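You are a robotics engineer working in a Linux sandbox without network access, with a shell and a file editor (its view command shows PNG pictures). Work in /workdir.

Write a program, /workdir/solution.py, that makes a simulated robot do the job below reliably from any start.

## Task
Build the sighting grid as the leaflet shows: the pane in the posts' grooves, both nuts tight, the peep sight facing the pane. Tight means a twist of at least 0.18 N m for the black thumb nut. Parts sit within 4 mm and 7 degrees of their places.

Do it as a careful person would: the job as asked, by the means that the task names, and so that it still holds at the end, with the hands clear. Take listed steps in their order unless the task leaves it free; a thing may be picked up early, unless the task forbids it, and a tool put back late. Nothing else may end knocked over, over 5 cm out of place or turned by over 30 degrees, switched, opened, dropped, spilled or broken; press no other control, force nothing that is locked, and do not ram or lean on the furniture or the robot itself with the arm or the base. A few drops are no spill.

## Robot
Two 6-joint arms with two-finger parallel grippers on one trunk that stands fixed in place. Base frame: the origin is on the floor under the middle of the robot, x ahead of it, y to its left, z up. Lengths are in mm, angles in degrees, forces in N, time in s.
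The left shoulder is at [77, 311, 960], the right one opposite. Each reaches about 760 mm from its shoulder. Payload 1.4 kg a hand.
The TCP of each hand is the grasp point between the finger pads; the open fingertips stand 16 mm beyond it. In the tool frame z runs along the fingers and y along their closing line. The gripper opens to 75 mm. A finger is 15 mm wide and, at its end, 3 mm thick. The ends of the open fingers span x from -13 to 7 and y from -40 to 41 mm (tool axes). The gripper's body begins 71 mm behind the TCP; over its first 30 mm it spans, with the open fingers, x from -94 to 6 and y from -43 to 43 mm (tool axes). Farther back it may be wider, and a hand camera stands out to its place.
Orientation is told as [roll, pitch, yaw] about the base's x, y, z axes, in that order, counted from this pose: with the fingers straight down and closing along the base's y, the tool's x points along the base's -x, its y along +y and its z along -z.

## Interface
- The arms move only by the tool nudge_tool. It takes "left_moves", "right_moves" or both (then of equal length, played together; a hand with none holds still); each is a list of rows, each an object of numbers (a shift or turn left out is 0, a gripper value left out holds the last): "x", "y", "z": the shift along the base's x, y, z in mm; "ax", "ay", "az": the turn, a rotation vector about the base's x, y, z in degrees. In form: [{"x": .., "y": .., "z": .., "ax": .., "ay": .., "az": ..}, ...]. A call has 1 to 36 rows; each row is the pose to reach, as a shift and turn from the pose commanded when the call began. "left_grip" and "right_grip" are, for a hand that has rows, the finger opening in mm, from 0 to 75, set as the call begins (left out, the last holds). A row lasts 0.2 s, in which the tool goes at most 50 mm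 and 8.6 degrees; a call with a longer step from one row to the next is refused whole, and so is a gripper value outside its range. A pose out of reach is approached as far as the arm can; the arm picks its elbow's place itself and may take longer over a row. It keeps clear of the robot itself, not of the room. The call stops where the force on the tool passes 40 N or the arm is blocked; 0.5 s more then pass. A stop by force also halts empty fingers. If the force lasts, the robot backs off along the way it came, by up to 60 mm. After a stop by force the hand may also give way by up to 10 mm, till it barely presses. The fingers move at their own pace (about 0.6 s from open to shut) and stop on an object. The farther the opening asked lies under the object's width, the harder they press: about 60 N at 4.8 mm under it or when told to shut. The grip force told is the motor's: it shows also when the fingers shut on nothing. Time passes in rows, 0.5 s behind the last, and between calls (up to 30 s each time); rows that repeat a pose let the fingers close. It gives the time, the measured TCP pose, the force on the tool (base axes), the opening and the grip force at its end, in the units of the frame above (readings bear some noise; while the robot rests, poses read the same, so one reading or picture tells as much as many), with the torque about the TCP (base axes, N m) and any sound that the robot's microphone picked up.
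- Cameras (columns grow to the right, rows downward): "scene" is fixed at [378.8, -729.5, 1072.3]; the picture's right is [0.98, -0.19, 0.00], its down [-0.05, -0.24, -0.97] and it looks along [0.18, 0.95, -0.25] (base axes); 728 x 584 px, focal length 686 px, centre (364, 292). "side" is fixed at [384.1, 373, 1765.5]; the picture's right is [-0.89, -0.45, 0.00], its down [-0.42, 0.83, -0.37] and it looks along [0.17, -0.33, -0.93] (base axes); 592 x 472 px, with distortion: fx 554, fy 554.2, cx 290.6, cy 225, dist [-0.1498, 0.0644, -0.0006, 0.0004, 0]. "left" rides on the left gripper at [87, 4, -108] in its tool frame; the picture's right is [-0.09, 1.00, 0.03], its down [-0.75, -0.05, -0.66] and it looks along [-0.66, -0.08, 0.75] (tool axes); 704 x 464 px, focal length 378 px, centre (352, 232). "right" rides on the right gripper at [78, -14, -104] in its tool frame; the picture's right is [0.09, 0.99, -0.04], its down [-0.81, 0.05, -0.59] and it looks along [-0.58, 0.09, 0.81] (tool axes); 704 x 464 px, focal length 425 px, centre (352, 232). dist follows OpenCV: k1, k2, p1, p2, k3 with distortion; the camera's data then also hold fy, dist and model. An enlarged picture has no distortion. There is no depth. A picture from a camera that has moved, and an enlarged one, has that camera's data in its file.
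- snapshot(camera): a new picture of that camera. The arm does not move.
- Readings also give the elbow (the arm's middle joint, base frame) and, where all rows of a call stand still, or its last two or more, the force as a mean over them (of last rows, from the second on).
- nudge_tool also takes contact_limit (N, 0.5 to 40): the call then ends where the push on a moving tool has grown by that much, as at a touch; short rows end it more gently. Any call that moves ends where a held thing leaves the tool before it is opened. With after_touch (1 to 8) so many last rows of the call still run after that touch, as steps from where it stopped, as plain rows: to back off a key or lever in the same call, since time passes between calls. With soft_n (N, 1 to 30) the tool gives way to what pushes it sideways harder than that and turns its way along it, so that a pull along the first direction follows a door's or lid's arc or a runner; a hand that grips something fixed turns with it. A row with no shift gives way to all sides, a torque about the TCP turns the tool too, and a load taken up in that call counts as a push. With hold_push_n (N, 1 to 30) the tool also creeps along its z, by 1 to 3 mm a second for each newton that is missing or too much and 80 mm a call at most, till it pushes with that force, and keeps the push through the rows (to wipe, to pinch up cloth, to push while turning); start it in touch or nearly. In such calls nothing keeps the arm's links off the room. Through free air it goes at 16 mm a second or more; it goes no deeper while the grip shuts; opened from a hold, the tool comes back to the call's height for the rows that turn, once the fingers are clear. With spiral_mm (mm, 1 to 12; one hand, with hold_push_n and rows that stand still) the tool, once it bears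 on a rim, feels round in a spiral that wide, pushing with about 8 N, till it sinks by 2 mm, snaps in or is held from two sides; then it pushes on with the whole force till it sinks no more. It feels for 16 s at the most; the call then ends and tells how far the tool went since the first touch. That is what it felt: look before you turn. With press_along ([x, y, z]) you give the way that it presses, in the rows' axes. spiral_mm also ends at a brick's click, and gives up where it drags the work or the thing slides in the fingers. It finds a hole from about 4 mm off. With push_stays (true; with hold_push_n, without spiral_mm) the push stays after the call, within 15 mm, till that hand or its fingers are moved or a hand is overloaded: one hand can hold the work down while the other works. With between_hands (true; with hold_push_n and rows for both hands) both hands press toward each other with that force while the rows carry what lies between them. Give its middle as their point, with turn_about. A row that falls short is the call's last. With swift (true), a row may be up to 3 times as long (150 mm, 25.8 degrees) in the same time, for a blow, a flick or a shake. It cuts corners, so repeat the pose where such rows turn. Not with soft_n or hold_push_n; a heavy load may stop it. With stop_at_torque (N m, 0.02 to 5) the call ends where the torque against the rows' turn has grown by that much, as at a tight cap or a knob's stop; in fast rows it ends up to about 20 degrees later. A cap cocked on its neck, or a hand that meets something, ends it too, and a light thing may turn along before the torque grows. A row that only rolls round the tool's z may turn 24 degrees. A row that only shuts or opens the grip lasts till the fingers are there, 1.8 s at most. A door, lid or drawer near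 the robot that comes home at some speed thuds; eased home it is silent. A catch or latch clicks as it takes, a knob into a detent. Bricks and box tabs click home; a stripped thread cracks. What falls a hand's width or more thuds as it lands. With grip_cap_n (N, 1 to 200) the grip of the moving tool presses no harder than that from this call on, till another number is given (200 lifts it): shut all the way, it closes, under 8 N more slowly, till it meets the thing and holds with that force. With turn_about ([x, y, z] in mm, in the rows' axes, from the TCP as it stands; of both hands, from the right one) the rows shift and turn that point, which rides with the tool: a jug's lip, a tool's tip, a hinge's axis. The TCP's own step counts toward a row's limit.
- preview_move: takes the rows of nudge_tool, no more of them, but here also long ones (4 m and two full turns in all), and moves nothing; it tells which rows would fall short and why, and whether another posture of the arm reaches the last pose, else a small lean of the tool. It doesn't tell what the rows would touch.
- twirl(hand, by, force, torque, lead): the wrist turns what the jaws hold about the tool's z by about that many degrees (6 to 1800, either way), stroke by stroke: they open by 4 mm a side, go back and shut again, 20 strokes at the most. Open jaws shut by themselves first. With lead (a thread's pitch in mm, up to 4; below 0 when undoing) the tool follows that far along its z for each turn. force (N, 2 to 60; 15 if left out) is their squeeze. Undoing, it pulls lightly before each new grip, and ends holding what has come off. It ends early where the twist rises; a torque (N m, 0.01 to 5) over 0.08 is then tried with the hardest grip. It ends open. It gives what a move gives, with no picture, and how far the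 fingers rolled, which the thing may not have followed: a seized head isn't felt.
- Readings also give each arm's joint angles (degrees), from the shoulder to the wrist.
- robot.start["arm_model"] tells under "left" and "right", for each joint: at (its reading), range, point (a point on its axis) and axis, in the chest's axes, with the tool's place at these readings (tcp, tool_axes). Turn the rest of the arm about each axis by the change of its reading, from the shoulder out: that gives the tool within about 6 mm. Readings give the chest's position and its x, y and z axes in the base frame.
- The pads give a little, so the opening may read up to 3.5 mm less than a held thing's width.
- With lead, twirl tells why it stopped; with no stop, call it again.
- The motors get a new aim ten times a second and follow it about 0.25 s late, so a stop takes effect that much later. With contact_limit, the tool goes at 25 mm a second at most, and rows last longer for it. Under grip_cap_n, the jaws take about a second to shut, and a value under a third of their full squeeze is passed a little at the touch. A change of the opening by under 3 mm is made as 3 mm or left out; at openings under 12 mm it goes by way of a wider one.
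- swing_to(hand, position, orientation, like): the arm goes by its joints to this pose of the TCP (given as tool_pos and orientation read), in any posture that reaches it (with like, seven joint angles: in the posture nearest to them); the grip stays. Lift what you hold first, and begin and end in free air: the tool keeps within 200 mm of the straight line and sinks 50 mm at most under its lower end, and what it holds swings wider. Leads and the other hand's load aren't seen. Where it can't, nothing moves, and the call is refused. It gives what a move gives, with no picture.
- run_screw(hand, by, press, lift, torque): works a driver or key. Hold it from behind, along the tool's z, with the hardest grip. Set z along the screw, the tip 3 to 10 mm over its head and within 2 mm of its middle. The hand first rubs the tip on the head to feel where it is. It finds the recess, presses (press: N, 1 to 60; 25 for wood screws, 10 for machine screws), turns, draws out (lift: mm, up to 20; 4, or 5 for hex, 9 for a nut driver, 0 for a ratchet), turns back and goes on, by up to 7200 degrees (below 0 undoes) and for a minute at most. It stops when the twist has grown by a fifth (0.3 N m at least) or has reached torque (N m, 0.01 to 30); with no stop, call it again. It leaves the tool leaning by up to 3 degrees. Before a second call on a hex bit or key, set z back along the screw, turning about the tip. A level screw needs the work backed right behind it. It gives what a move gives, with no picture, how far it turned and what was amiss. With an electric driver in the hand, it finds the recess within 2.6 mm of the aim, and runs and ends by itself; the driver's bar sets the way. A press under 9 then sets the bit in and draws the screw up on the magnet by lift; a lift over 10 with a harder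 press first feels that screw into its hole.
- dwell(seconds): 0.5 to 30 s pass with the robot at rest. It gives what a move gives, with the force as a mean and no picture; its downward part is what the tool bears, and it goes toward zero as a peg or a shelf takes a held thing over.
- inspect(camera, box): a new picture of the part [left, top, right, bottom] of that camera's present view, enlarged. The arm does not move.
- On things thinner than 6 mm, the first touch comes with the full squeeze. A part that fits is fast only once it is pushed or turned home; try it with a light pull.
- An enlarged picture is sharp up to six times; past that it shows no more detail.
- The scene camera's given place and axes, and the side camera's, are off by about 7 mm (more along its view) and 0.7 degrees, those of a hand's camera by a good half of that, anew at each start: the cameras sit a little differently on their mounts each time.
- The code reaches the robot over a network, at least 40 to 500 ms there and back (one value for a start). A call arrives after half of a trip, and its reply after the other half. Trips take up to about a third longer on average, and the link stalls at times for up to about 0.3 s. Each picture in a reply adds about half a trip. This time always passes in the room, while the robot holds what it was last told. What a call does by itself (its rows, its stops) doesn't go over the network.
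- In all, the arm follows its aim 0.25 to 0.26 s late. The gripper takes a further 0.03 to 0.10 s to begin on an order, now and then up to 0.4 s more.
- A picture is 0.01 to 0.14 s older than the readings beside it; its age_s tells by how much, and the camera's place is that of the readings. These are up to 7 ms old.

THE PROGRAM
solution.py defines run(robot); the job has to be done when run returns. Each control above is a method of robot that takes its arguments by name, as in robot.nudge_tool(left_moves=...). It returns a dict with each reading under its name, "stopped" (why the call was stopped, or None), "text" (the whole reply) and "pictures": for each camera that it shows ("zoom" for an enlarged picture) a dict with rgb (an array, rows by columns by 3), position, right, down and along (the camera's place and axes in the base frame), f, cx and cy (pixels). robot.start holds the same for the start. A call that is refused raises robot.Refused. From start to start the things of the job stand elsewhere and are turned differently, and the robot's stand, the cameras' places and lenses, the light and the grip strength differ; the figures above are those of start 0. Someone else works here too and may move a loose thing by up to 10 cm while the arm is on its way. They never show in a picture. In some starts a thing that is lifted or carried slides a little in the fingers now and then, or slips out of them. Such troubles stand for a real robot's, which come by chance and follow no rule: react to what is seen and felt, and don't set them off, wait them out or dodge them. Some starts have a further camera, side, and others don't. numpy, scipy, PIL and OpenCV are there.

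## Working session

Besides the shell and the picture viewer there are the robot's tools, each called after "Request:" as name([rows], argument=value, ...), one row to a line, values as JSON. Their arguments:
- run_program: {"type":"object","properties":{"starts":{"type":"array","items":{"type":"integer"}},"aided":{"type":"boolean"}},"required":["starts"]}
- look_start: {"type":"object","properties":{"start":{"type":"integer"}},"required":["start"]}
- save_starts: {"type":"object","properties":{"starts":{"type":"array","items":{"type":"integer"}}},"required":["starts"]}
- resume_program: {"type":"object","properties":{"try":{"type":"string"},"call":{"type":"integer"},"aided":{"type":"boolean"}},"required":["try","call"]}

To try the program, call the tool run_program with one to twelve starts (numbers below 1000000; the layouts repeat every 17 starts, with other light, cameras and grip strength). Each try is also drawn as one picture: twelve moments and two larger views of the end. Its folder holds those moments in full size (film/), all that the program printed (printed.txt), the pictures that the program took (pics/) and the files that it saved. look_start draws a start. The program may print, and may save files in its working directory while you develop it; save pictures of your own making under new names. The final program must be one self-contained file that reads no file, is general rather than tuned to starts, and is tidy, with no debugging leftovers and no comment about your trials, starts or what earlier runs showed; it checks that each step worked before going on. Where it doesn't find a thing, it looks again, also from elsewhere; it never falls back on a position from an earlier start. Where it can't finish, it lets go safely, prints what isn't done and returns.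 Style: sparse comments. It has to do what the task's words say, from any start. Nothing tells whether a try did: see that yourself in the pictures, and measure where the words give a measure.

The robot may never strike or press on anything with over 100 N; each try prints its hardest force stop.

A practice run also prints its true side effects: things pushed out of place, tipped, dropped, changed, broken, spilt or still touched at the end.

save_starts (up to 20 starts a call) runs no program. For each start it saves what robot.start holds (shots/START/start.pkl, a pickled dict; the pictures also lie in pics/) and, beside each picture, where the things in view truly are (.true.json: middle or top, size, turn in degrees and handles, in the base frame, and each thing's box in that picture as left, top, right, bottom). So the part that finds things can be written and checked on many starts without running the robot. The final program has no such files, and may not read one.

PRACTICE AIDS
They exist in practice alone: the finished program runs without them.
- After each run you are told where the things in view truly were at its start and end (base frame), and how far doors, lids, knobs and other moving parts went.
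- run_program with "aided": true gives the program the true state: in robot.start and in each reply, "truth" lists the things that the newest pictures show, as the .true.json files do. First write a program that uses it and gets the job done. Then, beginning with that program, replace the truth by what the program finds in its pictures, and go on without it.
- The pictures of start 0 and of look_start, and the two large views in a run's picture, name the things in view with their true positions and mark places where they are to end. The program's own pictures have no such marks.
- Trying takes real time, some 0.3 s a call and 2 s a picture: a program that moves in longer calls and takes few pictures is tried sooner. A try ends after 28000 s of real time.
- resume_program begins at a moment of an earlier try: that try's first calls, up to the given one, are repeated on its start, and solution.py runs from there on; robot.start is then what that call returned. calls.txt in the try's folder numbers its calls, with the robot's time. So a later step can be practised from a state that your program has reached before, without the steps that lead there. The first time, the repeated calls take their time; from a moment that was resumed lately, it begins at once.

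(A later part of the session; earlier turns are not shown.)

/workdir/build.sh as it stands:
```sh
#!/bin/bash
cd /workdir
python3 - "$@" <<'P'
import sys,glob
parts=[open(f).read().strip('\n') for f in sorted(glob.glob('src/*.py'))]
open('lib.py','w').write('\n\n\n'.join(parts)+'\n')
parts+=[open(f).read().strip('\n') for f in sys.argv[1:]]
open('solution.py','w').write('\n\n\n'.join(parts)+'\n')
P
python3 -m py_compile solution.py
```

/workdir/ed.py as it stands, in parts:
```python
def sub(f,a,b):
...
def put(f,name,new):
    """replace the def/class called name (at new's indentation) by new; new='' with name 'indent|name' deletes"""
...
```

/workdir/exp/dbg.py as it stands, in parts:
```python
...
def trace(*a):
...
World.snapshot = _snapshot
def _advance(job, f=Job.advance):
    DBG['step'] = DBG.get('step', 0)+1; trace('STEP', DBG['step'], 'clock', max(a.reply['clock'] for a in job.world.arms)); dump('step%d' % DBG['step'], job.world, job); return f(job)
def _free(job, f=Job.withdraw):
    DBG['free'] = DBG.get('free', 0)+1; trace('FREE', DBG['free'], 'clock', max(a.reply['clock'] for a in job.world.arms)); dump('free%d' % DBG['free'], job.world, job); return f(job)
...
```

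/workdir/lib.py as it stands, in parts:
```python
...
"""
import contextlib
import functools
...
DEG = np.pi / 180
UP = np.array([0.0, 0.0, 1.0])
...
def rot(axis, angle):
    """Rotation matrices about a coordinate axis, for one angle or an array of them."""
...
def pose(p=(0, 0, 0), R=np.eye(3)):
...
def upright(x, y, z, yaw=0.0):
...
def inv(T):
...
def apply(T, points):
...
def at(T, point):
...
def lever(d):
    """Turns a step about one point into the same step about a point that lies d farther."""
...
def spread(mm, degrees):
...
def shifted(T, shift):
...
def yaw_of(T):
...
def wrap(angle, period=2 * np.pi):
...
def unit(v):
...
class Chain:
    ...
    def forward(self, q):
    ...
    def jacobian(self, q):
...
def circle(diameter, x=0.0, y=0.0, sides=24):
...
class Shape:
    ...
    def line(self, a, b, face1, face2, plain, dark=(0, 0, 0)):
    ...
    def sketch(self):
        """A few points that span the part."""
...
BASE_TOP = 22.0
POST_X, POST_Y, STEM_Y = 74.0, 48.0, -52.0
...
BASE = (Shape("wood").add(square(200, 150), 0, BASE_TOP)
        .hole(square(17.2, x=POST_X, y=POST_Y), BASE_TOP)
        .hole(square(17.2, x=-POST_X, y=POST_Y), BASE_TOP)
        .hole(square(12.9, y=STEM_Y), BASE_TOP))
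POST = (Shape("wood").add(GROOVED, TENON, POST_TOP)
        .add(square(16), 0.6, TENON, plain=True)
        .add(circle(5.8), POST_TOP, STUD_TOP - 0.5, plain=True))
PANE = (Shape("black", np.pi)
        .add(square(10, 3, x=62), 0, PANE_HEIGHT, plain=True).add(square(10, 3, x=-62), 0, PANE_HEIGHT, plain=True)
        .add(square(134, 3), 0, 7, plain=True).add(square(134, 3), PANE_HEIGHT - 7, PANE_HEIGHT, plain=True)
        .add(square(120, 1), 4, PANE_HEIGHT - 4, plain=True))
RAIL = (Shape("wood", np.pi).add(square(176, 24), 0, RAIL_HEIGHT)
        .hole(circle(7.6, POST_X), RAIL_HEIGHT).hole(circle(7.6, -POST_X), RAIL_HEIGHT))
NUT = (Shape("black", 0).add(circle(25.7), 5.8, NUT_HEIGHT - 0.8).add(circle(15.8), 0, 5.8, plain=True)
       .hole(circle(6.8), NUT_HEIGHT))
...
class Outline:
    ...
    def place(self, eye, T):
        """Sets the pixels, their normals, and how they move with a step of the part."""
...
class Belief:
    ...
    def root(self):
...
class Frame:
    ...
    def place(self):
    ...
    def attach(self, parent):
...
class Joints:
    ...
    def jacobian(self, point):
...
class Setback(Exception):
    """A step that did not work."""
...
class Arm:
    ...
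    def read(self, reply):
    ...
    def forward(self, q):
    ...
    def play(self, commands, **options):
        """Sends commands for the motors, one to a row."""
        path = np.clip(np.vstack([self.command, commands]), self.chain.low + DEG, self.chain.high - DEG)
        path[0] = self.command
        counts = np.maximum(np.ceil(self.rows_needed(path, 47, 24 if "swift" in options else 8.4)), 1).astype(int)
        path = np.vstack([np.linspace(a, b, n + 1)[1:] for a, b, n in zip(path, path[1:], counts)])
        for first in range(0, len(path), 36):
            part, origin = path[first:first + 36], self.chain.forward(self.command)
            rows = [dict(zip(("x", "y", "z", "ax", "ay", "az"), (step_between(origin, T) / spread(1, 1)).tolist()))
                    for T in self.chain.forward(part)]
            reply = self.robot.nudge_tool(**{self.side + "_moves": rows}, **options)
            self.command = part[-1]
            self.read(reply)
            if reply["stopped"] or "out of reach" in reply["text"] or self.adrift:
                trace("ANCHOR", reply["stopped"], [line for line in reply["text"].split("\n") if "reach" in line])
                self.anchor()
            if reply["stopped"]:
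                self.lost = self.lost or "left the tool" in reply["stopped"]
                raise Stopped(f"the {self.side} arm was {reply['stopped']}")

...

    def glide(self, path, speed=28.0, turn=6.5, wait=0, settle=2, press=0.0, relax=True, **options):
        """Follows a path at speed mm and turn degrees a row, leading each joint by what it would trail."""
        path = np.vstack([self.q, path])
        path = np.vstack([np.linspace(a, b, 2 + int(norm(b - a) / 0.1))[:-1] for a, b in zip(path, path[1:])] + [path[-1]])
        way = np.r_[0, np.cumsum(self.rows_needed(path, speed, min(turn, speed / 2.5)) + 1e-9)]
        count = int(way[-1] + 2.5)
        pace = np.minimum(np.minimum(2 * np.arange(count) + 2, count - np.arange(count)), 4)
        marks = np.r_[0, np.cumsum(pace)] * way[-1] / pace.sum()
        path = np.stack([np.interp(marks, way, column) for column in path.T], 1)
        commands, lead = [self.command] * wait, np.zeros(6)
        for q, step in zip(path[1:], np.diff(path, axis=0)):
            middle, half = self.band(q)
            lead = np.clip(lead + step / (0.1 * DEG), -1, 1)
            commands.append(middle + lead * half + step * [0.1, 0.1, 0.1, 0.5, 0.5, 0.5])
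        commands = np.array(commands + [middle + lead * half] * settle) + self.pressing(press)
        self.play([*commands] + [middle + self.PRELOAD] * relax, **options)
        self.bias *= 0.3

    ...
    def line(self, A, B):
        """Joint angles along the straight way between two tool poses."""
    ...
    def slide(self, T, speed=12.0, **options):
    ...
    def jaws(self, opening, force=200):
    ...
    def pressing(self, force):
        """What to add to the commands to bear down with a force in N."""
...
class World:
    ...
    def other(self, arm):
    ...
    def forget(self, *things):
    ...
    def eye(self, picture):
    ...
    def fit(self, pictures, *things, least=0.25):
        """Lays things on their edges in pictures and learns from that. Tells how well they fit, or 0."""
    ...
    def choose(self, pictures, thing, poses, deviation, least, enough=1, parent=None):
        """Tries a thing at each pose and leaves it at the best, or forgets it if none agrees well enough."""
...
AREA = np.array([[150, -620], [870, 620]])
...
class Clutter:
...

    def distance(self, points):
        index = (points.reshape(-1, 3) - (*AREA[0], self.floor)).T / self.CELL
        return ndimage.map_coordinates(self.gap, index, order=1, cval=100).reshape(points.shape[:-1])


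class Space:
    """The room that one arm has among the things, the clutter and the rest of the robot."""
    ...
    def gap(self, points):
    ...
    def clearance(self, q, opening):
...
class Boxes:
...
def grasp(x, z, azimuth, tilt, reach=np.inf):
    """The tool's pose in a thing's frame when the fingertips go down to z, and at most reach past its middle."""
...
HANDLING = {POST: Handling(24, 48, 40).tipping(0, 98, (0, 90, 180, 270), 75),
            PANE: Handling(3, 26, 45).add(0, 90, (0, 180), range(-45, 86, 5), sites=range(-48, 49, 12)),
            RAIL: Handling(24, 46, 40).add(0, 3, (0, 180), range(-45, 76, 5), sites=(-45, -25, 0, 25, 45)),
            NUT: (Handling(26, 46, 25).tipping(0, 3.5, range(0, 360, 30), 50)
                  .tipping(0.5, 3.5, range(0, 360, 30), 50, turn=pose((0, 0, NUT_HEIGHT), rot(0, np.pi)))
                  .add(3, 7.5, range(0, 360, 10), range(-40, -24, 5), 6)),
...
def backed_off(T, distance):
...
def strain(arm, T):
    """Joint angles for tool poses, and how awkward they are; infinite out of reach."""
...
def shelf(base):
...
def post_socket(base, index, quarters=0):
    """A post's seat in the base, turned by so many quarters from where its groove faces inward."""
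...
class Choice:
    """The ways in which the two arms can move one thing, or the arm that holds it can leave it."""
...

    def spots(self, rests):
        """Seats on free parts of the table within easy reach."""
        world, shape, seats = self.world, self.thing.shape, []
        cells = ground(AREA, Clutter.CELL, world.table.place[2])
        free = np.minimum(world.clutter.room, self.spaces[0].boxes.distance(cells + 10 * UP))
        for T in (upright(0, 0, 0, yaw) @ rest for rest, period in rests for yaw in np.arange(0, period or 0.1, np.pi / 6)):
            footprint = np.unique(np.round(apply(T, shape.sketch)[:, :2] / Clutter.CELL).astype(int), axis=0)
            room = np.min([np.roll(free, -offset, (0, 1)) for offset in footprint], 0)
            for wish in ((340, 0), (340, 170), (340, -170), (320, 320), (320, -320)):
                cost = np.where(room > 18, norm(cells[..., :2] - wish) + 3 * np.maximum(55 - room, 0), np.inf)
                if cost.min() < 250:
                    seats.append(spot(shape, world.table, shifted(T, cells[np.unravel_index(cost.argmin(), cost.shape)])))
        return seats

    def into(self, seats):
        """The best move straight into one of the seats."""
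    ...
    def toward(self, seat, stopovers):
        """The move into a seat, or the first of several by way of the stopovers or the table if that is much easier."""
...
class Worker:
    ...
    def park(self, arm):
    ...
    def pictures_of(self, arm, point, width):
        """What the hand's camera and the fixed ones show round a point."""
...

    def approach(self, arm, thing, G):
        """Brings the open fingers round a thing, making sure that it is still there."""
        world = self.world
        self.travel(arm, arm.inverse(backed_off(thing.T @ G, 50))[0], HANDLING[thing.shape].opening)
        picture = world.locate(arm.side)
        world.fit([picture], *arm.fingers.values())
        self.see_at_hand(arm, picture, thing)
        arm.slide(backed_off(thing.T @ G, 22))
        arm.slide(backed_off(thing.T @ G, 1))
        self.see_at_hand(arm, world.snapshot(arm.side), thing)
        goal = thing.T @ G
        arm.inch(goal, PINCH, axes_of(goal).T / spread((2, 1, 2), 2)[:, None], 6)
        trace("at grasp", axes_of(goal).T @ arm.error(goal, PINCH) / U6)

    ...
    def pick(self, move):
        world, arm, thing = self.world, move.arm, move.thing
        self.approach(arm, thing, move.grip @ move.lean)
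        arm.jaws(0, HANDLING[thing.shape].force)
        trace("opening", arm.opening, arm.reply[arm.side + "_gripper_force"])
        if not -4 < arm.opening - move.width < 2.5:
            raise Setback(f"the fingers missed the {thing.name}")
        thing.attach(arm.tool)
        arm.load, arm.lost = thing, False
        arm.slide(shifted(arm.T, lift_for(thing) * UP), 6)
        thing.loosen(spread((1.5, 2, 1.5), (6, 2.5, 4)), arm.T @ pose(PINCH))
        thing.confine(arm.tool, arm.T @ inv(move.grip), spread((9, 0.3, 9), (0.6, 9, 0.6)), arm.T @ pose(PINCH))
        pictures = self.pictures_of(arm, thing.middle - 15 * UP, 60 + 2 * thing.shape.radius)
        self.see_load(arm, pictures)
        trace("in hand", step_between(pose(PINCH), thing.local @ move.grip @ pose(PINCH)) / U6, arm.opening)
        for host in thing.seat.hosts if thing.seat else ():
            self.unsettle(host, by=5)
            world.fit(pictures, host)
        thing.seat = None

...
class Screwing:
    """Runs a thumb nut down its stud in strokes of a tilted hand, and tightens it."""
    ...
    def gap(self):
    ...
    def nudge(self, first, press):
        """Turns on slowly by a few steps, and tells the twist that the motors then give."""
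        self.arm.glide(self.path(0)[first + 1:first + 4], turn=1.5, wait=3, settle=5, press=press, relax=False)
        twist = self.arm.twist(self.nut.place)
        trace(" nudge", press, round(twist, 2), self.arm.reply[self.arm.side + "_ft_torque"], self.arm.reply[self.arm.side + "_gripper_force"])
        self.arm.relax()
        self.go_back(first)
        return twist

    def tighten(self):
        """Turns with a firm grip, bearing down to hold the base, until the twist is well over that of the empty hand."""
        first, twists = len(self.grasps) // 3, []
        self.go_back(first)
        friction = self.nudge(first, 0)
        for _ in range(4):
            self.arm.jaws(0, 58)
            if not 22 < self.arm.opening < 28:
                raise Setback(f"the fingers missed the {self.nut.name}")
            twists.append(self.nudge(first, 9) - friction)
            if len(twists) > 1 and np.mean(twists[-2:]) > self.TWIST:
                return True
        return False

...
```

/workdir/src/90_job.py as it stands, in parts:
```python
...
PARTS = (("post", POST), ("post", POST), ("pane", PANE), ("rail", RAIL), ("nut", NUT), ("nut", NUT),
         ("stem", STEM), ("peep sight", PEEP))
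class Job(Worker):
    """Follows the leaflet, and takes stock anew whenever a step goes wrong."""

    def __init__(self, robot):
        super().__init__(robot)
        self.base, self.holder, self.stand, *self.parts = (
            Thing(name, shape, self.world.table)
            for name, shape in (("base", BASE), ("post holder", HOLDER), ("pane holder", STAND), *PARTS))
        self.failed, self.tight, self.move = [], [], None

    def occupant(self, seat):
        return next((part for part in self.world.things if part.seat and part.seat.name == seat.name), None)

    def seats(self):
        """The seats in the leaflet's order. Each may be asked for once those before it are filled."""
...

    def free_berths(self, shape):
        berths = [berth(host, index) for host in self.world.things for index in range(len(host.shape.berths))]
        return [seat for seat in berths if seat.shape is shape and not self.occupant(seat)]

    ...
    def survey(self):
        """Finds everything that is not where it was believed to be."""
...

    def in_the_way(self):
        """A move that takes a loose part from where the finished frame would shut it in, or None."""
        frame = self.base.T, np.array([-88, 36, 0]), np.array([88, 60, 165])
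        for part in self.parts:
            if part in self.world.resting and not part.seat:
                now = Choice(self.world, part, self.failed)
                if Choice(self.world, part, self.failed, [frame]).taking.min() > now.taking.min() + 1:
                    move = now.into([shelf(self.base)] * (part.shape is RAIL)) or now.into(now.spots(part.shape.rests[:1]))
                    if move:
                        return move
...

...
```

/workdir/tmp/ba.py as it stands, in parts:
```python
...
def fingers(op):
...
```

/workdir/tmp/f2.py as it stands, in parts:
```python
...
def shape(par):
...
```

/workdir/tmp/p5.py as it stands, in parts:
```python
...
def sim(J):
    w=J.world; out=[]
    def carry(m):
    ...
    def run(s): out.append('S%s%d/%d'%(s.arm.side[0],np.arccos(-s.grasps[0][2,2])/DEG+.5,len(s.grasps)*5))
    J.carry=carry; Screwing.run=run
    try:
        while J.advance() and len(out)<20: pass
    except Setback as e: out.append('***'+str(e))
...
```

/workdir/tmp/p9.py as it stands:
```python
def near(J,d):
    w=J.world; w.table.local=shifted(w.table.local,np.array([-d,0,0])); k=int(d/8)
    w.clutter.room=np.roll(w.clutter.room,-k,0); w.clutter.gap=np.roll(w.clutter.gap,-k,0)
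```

```bash
cd /workdir; export OMP_NUM_THREADS=1 OPENBLAS_NUM_THREADS=1; cat > src/87_tow.py <<'E'
class Towing:
    """Draws the empty base along, by shut fingertips in a socket, to where the later steps are within reach."""

    TRAIL = 350.0

    def __init__(self, worker, base):
        self.worker, self.world, self.base = worker, worker.world, base
        self.panes = [Choice(self.world, thing) for thing in self.world.things if thing.shape is PANE]
        self.arm = self.hook = self.poses = None
        best = self.hardship(base.T) - 1
        for (hole, _, _), way, distance in itertools.product(BASE.marks, circle(2), (50, 80, 110, 140, 170)) if best > 4 else ():
            poses = self.course(hole, np.r_[way, 0], distance)
            cost = self.hardship(poses[-1]) + distance / 200
            if cost < best and self.has_room(poses):
                effort, arm, hook = self.hooking(hole, np.r_[way, 0] * distance)
                cost += effort + 0.7 * len(self.in_the_way(poses))
                if cost < best:
                    best, self.arm, self.hook, self.poses = cost, arm, hook, poses

    def hardship(self, T):
        """How awkward the nuts and the pane are with the base at T."""
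        arms = self.world.arms
        reach = cdist(apply(T, np.array([(-POST_X, POST_Y, 0), (POST_X, POST_Y, 0)]))[:, :2], [arm.chain.root[:2] for arm in arms])
        cost = np.exp((reach.min(1) - 590) / 25).sum()
        for choice in self.panes:
            tool = T @ upright(0, POST_Y, [[[BASE_TOP + 10]], [[BASE_TOP + 120]]], [[0], [np.pi]]) @ choice.grasps
            cost += min(8, *((taking + strain(arm, tool)[1].mean(0)).min() for arm, taking in zip(arms, choice.taking)))
        return cost

    def course(self, hole, way, distance):
        """The poses of the base on its way. It turns in behind the hole, as a trailer does."""
        T, gone = self.base.T, np.linspace(0, distance, 6)[1:]
        angle = wrap(np.arctan2(way[1], way[0]) - np.arctan2(hole[1], hole[0]) - yaw_of(T))
        turns = angle - 2 * np.arctan(np.tan(angle / 2) * np.exp(-gone / self.TRAIL))
        return pose(at(T, hole) + np.outer(gone, way), rot(2, turns) @ T[:3, :3]) @ pose(-hole)

    def has_room(self, poses):
        """Whether the base stays on the table and clear of all that isn't a part."""
        world = self.world
        fixed = Space(world, world.arms[0], [thing for thing in world.things if not thing.shape.berths], True)
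        rim = apply(poses, BASE.sketch[BASE.sketch[:, 2] > 15])
        holes = apply(poses[-1], np.array(BASE.marks)[:, 0])
        return fixed.gap(rim).min() > 10 and world.clutter.room_at(holes).min() > 16

    def in_the_way(self, poses):
        swept = Boxes([(T, *BASE.boxes[0]) for T in poses])
        return [thing for thing in self.world.things if thing.shape in HANDLING and not thing.seat
                and swept.distance(apply(thing.T, thing.shape.sketch)).min() < 22]

    def hooking(self, hole, shift):
        """The least effort, and the arm and the tool's pose in the base's frame that take it."""
        hooks = pose(hole) @ [grasp(0, -5, azimuth * DEG, tilt * DEG) for azimuth in range(0, 360, 15) for tilt in (30, 37, 45)]
        tool, ways = self.base.T @ hooks, []
        for arm in self.world.arms:
            q, cost = strain(arm, np.stack([backed_off(tool, 50), tool, shifted(tool, shift / 2), shifted(tool, shift)], 1))
            space, cost = Space(self.world, arm, [self.base], True), cost.max(1)
            ways += [(cost[i] if space.clearance(q[i], 0).min() > 4 else np.inf, arm, hooks[i]) for i in np.argsort(cost)[:8]]
        return min(ways, key=lambda way: way[0])

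    def run(self):
        worker, arm, base = self.worker, self.arm, self.base
        shift = (self.poses[-1] @ self.hook - base.T @ self.hook)[:3, 3]
        trace("===== tow", arm.side, self.hook[:3, 3], shift, base.place, yaw_of(base.T) / DEG, self.poses[-1][:3, 3], yaw_of(self.poses[-1]) / DEG)
        worker.park(self.world.other(arm))
        worker.approach(arm, base, shifted(self.hook, 9 * UP), 0)
        start = base.T @ self.hook
        arm.slide(start, 4, press=-4 * UP, relax=False)
        arm.glide(arm.line(start, shifted(start, shift))[0][1:], 6, press=4 * unit(shift) - 5 * UP)
        end = arm.T @ inv(self.hook)
        arm.slide(shifted(arm.T, 15 * UP), 6)
        arm.slide(backed_off(arm.T, 50))
        arm.jaws(75)
        pivot = pose(self.hook[:3, 3])
        poses = upright(*end[:2, 3], base.place[2], yaw_of(end)) @ pivot @ upright(
            0, 0, 0, wrap(yaw_of(self.poses[-1]) - yaw_of(end)) + DEG * np.array([0, -8, 8, -16, 16])) @ inv(pivot)
        pictures = worker.pictures_of(arm, end[:3, 3], 500)
        if not self.world.choose(pictures, base, poses, spread((6, 6, 0), (0, 0, 4)), 0.35, 0.5):
            raise Setback("the base did not follow the fingers")
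        trace("TOWED", base.place, yaw_of(base.T) / DEG)
E
python3 - <<'E'
from ed import *
sub('65','''    def distance(self, points):
        index = (points.reshape''','''    def room_at(self, points):
        """How far it is from points on the table to its edge or to anything that isn't its green top."""
        return ndimage.map_coordinates(self.room, (points[:, :2] - AREA[0]).T / self.CELL, order=1)

    def distance(self, points):
        index = (points.reshape''')
E
./build.sh exp/dbg.py; (cat tmp/p5.py tmp/p9.py; echo "
for i,d in [(0,0),(0,100)]+[(i,0) for i in range(1,17)]:
    J=job_of(i); w=J.world
    if d: near(J,d)
    t=time.time(); T=Towing(J,J.base); print(i,J.base.place[:2].round(),int(yaw_of(J.base.T)/DEG),'hard %.1f'%T.hardship(J.base.T),'%.1fs'%(time.time()-t),end=' ')
    if T.arm: print(T.arm.side,T.hook[:3,3].round(),T.poses[-1][:2,3].round(),int(yaw_of(T.poses[-1])/DEG),'%.1f'%T.hardship(T.poses[-1]),[t.name for t in T.in_the_way(T.poses)],end='')
    print()
")|python3 -
```

```text
0 [641.  60.] -95 hard 63.2 1.2s left [ -2. -59.  33.] [476.  23.] -87 1.3 ['rail']
0 [541.  60.] -95 hard 9.4 1.0s left [-76.  41.  33.] [488.  89.] -82 1.3 []
1 [432.   3.] -97 hard 0.5 0.1s 
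2 [409.  35.] -90 hard 0.5 0.1s 
3 [371. 141.] -88 hard 0.3 0.0s 
4 [542. -90.] -103 hard 3.5 0.0s 
5 [488. -20.] 83 hard 0.5 0.1s 
6 [553.   5.] -106 hard 4.2 0.1s 
7 [398.  39.] -88 hard 0.5 0.1s 
8 [441. 152.] -69 hard 0.9 0.1s 
9 [470. -84.] -106 hard 0.7 0.0s 
10 [455.  -3.] -94 hard 1.5 0.1s 
11 [497. -19.] -77 hard 2.0 0.0s 
12 [400. -55.] -90 hard 0.6 0.1s 
13 [477.  26.] -91 hard 1.1 0.1s 
14 [454. -43.] -84 hard 1.1 0.0s 
15 [491. 118.] -72 hard 1.7 0.1s 
16 [ 425. -103.] 71 hard 0.3 0.1s 
```

```bash
cd /workdir; export OMP_NUM_THREADS=1 OPENBLAS_NUM_THREADS=1; python3 - <<'E'
from ed import *
sub('78','''    def spots(self, rests):
        """Seats on free parts of the table within easy reach."""''','''    def spots(self, rests, planned=()):
        """Seats on free parts of the table within easy reach, clear of the planned boxes."""''')
sub('78','''        free = np.minimum(world.clutter.room, self.spaces[0].boxes.distance(cells + 10 * UP))''','''        taken = Space(world, world.arms[0], [self.thing], True, planned).boxes
        free = np.minimum(world.clutter.room, taken.distance(cells + 10 * UP))''')
sub('80','''    def approach(self, arm, thing, G):
        """Brings the open fingers round a thing, making sure that it is still there."""''','''    def approach(self, arm, thing, G, opening):
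        """Brings the tool to the pose G in a thing's frame, making sure that the thing is still there."""''')
sub('80','[0], HANDLING[thing.shape].opening)\n        picture','[0], opening)\n        picture')
sub('80','self.approach(arm, thing, move.grip @ move.lean)','self.approach(arm, thing, move.grip @ move.lean, HANDLING[thing.shape].opening)')
sub('50','press=0.0, relax=True','press=(0, 0, 0), relax=True')
sub('50','''            commands.append(middle + lead * half + step * [0.1, 0.1, 0.1, 0.5, 0.5, 0.5])
        commands = np.array(commands + [middle + lead * half] * settle) + self.pressing(press)
        self.play([*commands] + [middle + self.PRELOAD] * relax, **options)''','''            steady = middle + lead * half + self.pressing(q, press)
            commands.append(steady + step * [0.1, 0.1, 0.1, 0.5, 0.5, 0.5])
        self.play(commands + [steady] * settle + [middle + self.PRELOAD] * relax, **options)''')
sub('50','commands, lead = [self.command] * wait, np.zeros(6)','commands, lead = [self.command + self.pressing(self.q, press)] * wait, np.zeros(6)')
put('50','pressing','''    def pressing(self, q, force):
        """What to add to the commands for the fingertips to press with a force in N."""
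        tips = self.chain.forward(q)[:3, 2] * 8
        return force @ (lever(tips) @ self.chain.jacobian(q))[:3] / 1000 / self.STIFFNESS''')
sub('85','press=press, relax=False','press=-press * UP, relax=False')
sub('85','self.arm.jaws(0, 58)','self.arm.jaws(0, 52)')
s=open('src/90_job.py').read()
a=s.index('    def in_the_way(self):')
s=s[:a]+'''    def shut_in(self):
        """The loose parts that the finished frame would keep the hands from."""
        frame = self.base.T, np.array([-88, 36, 0]), np.array([88, 60, 165])
        return [part for part in self.parts if part in self.world.resting and not part.seat
                and Choice(self.world, part, planned=[frame]).taking.min() > Choice(self.world, part).taking.min() + 1]

    def put_aside(self, part, planned):
        choice = Choice(self.world, part, self.failed)
        return choice.into([shelf(self.base)] * (part.shape is RAIL)) or choice.into(choice.spots(part.shape.rests[:1], planned))

    def put_away(self, thing):
        """The best move that rids a hand of its load."""
        choice = Choice(self.world, thing)
        return choice.into(self.free_berths(thing.shape)) or choice.into(choice.spots(thing.shape.rests))

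    def move_on(self, thing, seat):
        """What to do with a thing that is still in the hand: by turns, try its seat again or put it away."""
        again = Choice(self.world, thing).into([seat]) if thing.shape is seat.shape else None
        if again and sum(move.thing is thing for move in self.failed) % 2:
            return again
        return self.put_away(thing) or again

    def move_toward(self, seat):
        placed = [self.occupant(earlier) for earlier in itertools.takewhile(lambda s: s.name != seat.name, self.seats())]
        choices = [Choice(self.world, part, self.failed) for part in self.world.things
                   if part.shape is seat.shape and part not in placed]
        moves = [choice.into([seat]) for choice in choices]
        if not any(move and move.cost < 5 for move in moves):
            stopovers = [post_socket(self.base, len(placed), quarters) for quarters in (1, 2, 3) if seat.shape is POST]
            moves = [choice.toward(seat, stopovers) for choice in choices]
        return min(filter(None, moves), key=lambda move: move.cost, default=None)

    def attempt(self, move):
        try:
            self.carry(move)
        except Setback:
            self.failed.append(move)
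            raise

    def prepare(self):
        """Does one thing that is best done while the base is empty, and tells whether there was one."""
        towing = Towing(self, self.base)
        if towing.arm and self.tows < 3:
            parts, planned = towing.in_the_way(towing.poses), [(T, *BASE.boxes[0]) for T in towing.poses]
            if not parts:
                self.tows += 1
                towing.run()
                return True
        else:
            parts, planned = self.shut_in(), []
        move = next(filter(None, (self.put_aside(part, planned) for part in parts)), None)
        if move:
            self.attempt(move)
        return bool(move)

    def advance(self, seat):
        """Does the next thing toward filling a seat, or tightens the nut that is in it."""
        nut, load = self.occupant(seat), next((arm.load for arm in self.world.arms if arm.load), None)
        if nut:
            Screwing(self, nut).run()
            self.tight.append(nut)
        elif load or seat.name != next(self.seats()).name or not self.prepare():
            move = self.move_on(load, seat) if load else self.move_toward(seat)
            if not move:
                raise Setback(f"the part that goes {seat.name} is not found within reach")
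            self.attempt(move)

    def withdraw(self):
        """Backs the hands off the work."""
        for arm in self.world.arms:
            if arm.load and (arm.lost or arm.opening < HANDLING[arm.load.shape].width - 5):
                arm.load.attach(self.world.table)
                self.world.forget(arm.load)
                arm.load = None
            with contextlib.suppress(Setback):
                if not arm.load:
                    arm.jaws(min(arm.opening + 22, 75) if arm.grip < 20 else arm.grip)
                if Space(self.world, arm).clearance(arm.q[None], arm.opening)[0] < 12:
                    arm.slide(backed_off(arm.T, 40))

    def build(self):
        """Goes on until a survey leaves nothing to do, or one seat has taken too many attempts."""
        for arm in self.world.arms:
            self.world.fit([arm.view], *arm.fingers.values())
        self.survey()
        attempts = collections.Counter()
        while self.base in self.world.things and (seat := self.pending()) and attempts[seat.name] < self.PATIENCE:
            attempts[seat.name] += 1
            try:
                self.advance(seat)
                if self.pending():
                    continue
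            except Setback as setback:
                print(f"Setback: {setback}.")
                trace("SETBACK", setback)
                self.withdraw()
            self.survey()

    def leave(self):
        """Sets down what the hands still hold, and takes them clear of the work."""
        for arm in self.world.arms * 2:
            with contextlib.suppress(Setback):
                if arm.load:
                    choice = Choice(self.world, arm.load)
                    move = self.put_away(arm.load) or choice.into(choice.spots([(np.eye(4), 2 * np.pi)]))
                    if move:
                        self.carry(move)
                self.park(arm)

    def report(self):
        if self.base not in self.world.things:
            return "Not done: the base is not found."
        seat = self.pending()
        if not seat:
            return "The sighting grid is built and both nuts are tight."
        what = "tightening the nut" if self.occupant(seat) else "putting the " + next(n for n, shape in PARTS if shape is seat.shape)
        return f"Not done: {what} {seat.name}, and the steps after that."


def run(robot):
    job = Job(robot)
    job.build()
    job.leave()
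    print(job.report())
'''
open('src/90_job.py','w').write(s)
sub('90','''        self.failed, self.tight, self.move = [], [], None''','''        self.failed, self.tight, self.tows = [], [], 0''')
sub('90','''whenever a step goes wrong."""
''','''whenever a step goes wrong."""

    PATIENCE = 12
''')
sub('90','''    def free_berths(self, shape):''','''    def pending(self):
        """The first seat that is empty or whose nut isn't tight, or None."""
        for seat in self.seats():
            part = self.occupant(seat)
            if not part or part.shape is NUT and part not in self.tight:
                return seat
        return None

    def free_berths(self, shape):''')
sub('10','import contextlib','import collections\nimport contextlib')
sub('50','''            reply = self.robot.nudge_tool(**{self.side + "_moves": rows}, **options)
''','''            try:
                reply = self.robot.nudge_tool(**{self.side + "_moves": rows}, **options)
            except self.robot.Refused as refusal:
                raise Setback(f"a move of the {self.side} arm was refused ({refusal})") from refusal
''')
sub('exp/dbg.py',"def _advance(job, f=Job.advance):","def _advance(job, seat, f=Job.advance):")
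sub('exp/dbg.py',"job.world, job); return f(job)\ndef _free","job.world, job); return f(job, seat)\ndef _free")
open('exp/dbg.py','a').write('''Job.PATIENCE = 7
def _report(job, f=Job.report): return f(job)+' clock %d' % max(a.reply['clock'] for a in job.world.arms)
Job.report = _report
''')
sub('tmp/p5.py',"        while J.advance() and len(out)<20: pass","        while J.pending() and len(out)<20: J.advance(J.pending())")
sub('tmp/p5.py',"    J.carry=carry; Screwing.run=run","""    def tow(s): out.append('TOW%s%s%s%d'%(s.arm.side[0],s.hook[:2,3].round(),s.poses[-1][:2,3].round(),yaw_of(s.poses[-1])/DEG)); w.put(s.base,s.poses[-1],np.zeros(6))
    J.carry=carry; Screwing.run=run; Towing.run=tow""")
E
./build.sh exp/dbg.py; (cat tmp/p5.py tmp/p9.py; echo "
for i,d in [(0,0),(0,100)]:
    J=job_of(i); w=J.world
    if d: near(J,d)
    t=time.time(); print(i,sim(J),round(time.time()-t))
")|python3 -
```

```text
Traceback (most recent call last):
  File "<stdin>", line 36, in <module>
  File "<stdin>", line 26, in sim
  File "<string>", line 82, in _advance
  File "<string>", line 2280, in advance
  File "<string>", line 2261, in prepare
AttributeError: 'Job' object has no attribute 'tows'
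```

```bash
cd /workdir; export OMP_NUM_THREADS=1 OPENBLAS_NUM_THREADS=1; sed -i 's/    w=J.world; out=\[\]/    w=J.world; out=[]; J.tows=0/' tmp/p5.py; ((cat tmp/p5.py tmp/p9.py; echo "
for i,d in [(0,0),(0,100)]+[(i,0) for i in range(1,8)]:
    J=job_of(i); w=J.world
    if d: near(J,d)
    t=time.time(); print(i,sim(J),round(time.time()-t))
")|python3 - > tmp/o1.txt 2>&1 &  (cat tmp/p5.py tmp/p9.py; echo "
for i in range(8,17):
    J=job_of(i); w=J.world
    t=time.time(); print(i,sim(J),round(time.time()-t))
")|python3 - > tmp/o2.txt 2>&1; wait); cat tmp/o1.txt tmp/o2.txt
```

```text
0 rail> 1.3r35 TOWl[ -2. -59.][476.  23.]-87 post 0.6r65 post> 3.5r70 post 0.7r50 pane 1.7l60 rail 2.2r50 nut 0.7l50 Sl40/135 nut 0.6r50 Sr45/125 stem 0.6l40 peep 1.1l30 8
0 TOWl[-76.  41.][488.  89.]-82 post 0.5l70 post> 4.1r60 post 1.4r70 pane 1.2l55 rail 1.2l45 nut 0.6l50 Sl40/150 nut 0.7l50 Sr55/105 stem 0.5l35 peep 1.0l30 7
1 post 0.4l35 post 0.5l45 pane 0.5r40 rail 0.8r40 nut 0.6l50 Sl30/145 nut 0.6r35 Sr10/205 stem 0.4l30 peep 0.9r40 7
2 post 0.3l50 post 0.5r30 pane 0.4l40 rail 0.8l30 nut 0.6l40 Sl10/220 nut 0.6r40 Sr20/150 stem 0.4l30 peep 1.0r45 8
3 post 0.4l35 post 0.2l45 pane 0.3l30 rail 1.7r50 nut 0.4l45 Sl0/235 nut 6.4l-29L Sl0/225 stem 0.4l30 peep 1.0l5 17
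4 post 2.0r75 post 0.5r55 pane 3.1r65 rail 3.3r50 nut 0.8r50 Sl60/85 nut 0.6r50 Sr45/130 stem 0.5r40 peep 1.1r30 5
5 post 0.6l45 post 0.3l40 pane 0.5r40 rail 0.7r40 nut 0.5r40 Sr5/225 nut 0.6l45 Sl10/170 stem 1.0r45 peep 4.8l30 7
6 post 0.8l75 post 0.4r50 pane 3.6r75 rail 4.1r45L nut 0.9l50 Sl60/90 nut 0.8r45 Sr50/115 stem 0.5r50 peep 1.3l50 6
7 post 0.8l-19 post 0.4r55 pane 0.6r45 rail 0.8l30 nut 0.5l45 Sl5/225 nut 0.5r50 Sr10/200 stem 2.3r55 peep 0.9l30 7
8 peep> 1.0l40 post 0.3l25 post 0.4l40 pane 1.0l50 rail 0.7l35 nut 0.5l50 Sl0/230 nut 0.6l50 Sl40/145 stem 0.6l25 peep 0.8l35 11
9 post 0.3l60 post 0.4r45 pane 0.5r40 rail 0.7r45 nut 0.7r45 Sr40/110 nut 0.6r40 Sr5/225 stem 0.8r45 peep 1.5l50 6
10 peep> 1.2r40 post 0.6r55 post 0.6r35 pane 1.9l60 rail 1.0r45 nut 0.6l45 Sl35/130 nut 0.6r40 Sr35/145 stem 0.4l40 peep 0.9r35 12
11 nut> 2.2r50 post 0.3l45 post 0.4r70 pane 3.3l80 rail 1.2l50 nut 0.6l50 Sl45/130 nut 0.6r50 Sr55/125 stem 1.2l25 peep 1.1l50 15
12 rail 3.5r20L post 0.3r45 post 0.3r30 pane 0.7l45 rail 0.8r35 nut 0.5l45 Sl20/145 nut 0.7r45 Sr5/225 stem 0.4r35 peep 1.1l15 11
13 nut> 1.1l40 post 0.4l40 post 0.8r70 pane 1.5r60 rail 1.4r50 nut 0.6l45 Sl50/135 nut 0.6r50 Sr50/135 stem 0.5l45 peep 1.0l35 17
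14 post> 3.2l40 post 0.5l45 post 0.4r45 pane 3.4r50 rail 1.0l50 nut 0.6l50 Sl35/130 nut 0.5r50 Sr55/115 stem 0.5l40 peep 1.4l35 10
15 post 0.4l35 post 0.9l40 pane 1.9l60 rail 0.9l40 nut 0.5l50 Sl10/200 nut 0.6l50 Sl45/110 stem> 6.6l30 stem 1.3l55 peep 1.2l5 11
16 post 0.2r30 post 0.3r35 pane 0.3r40 rail 0.5r35 nut 0.5r25 Sr0/235 nut 0.6r30 Sr5/225 stem 0.5r35 peep 1.2r15 8
```

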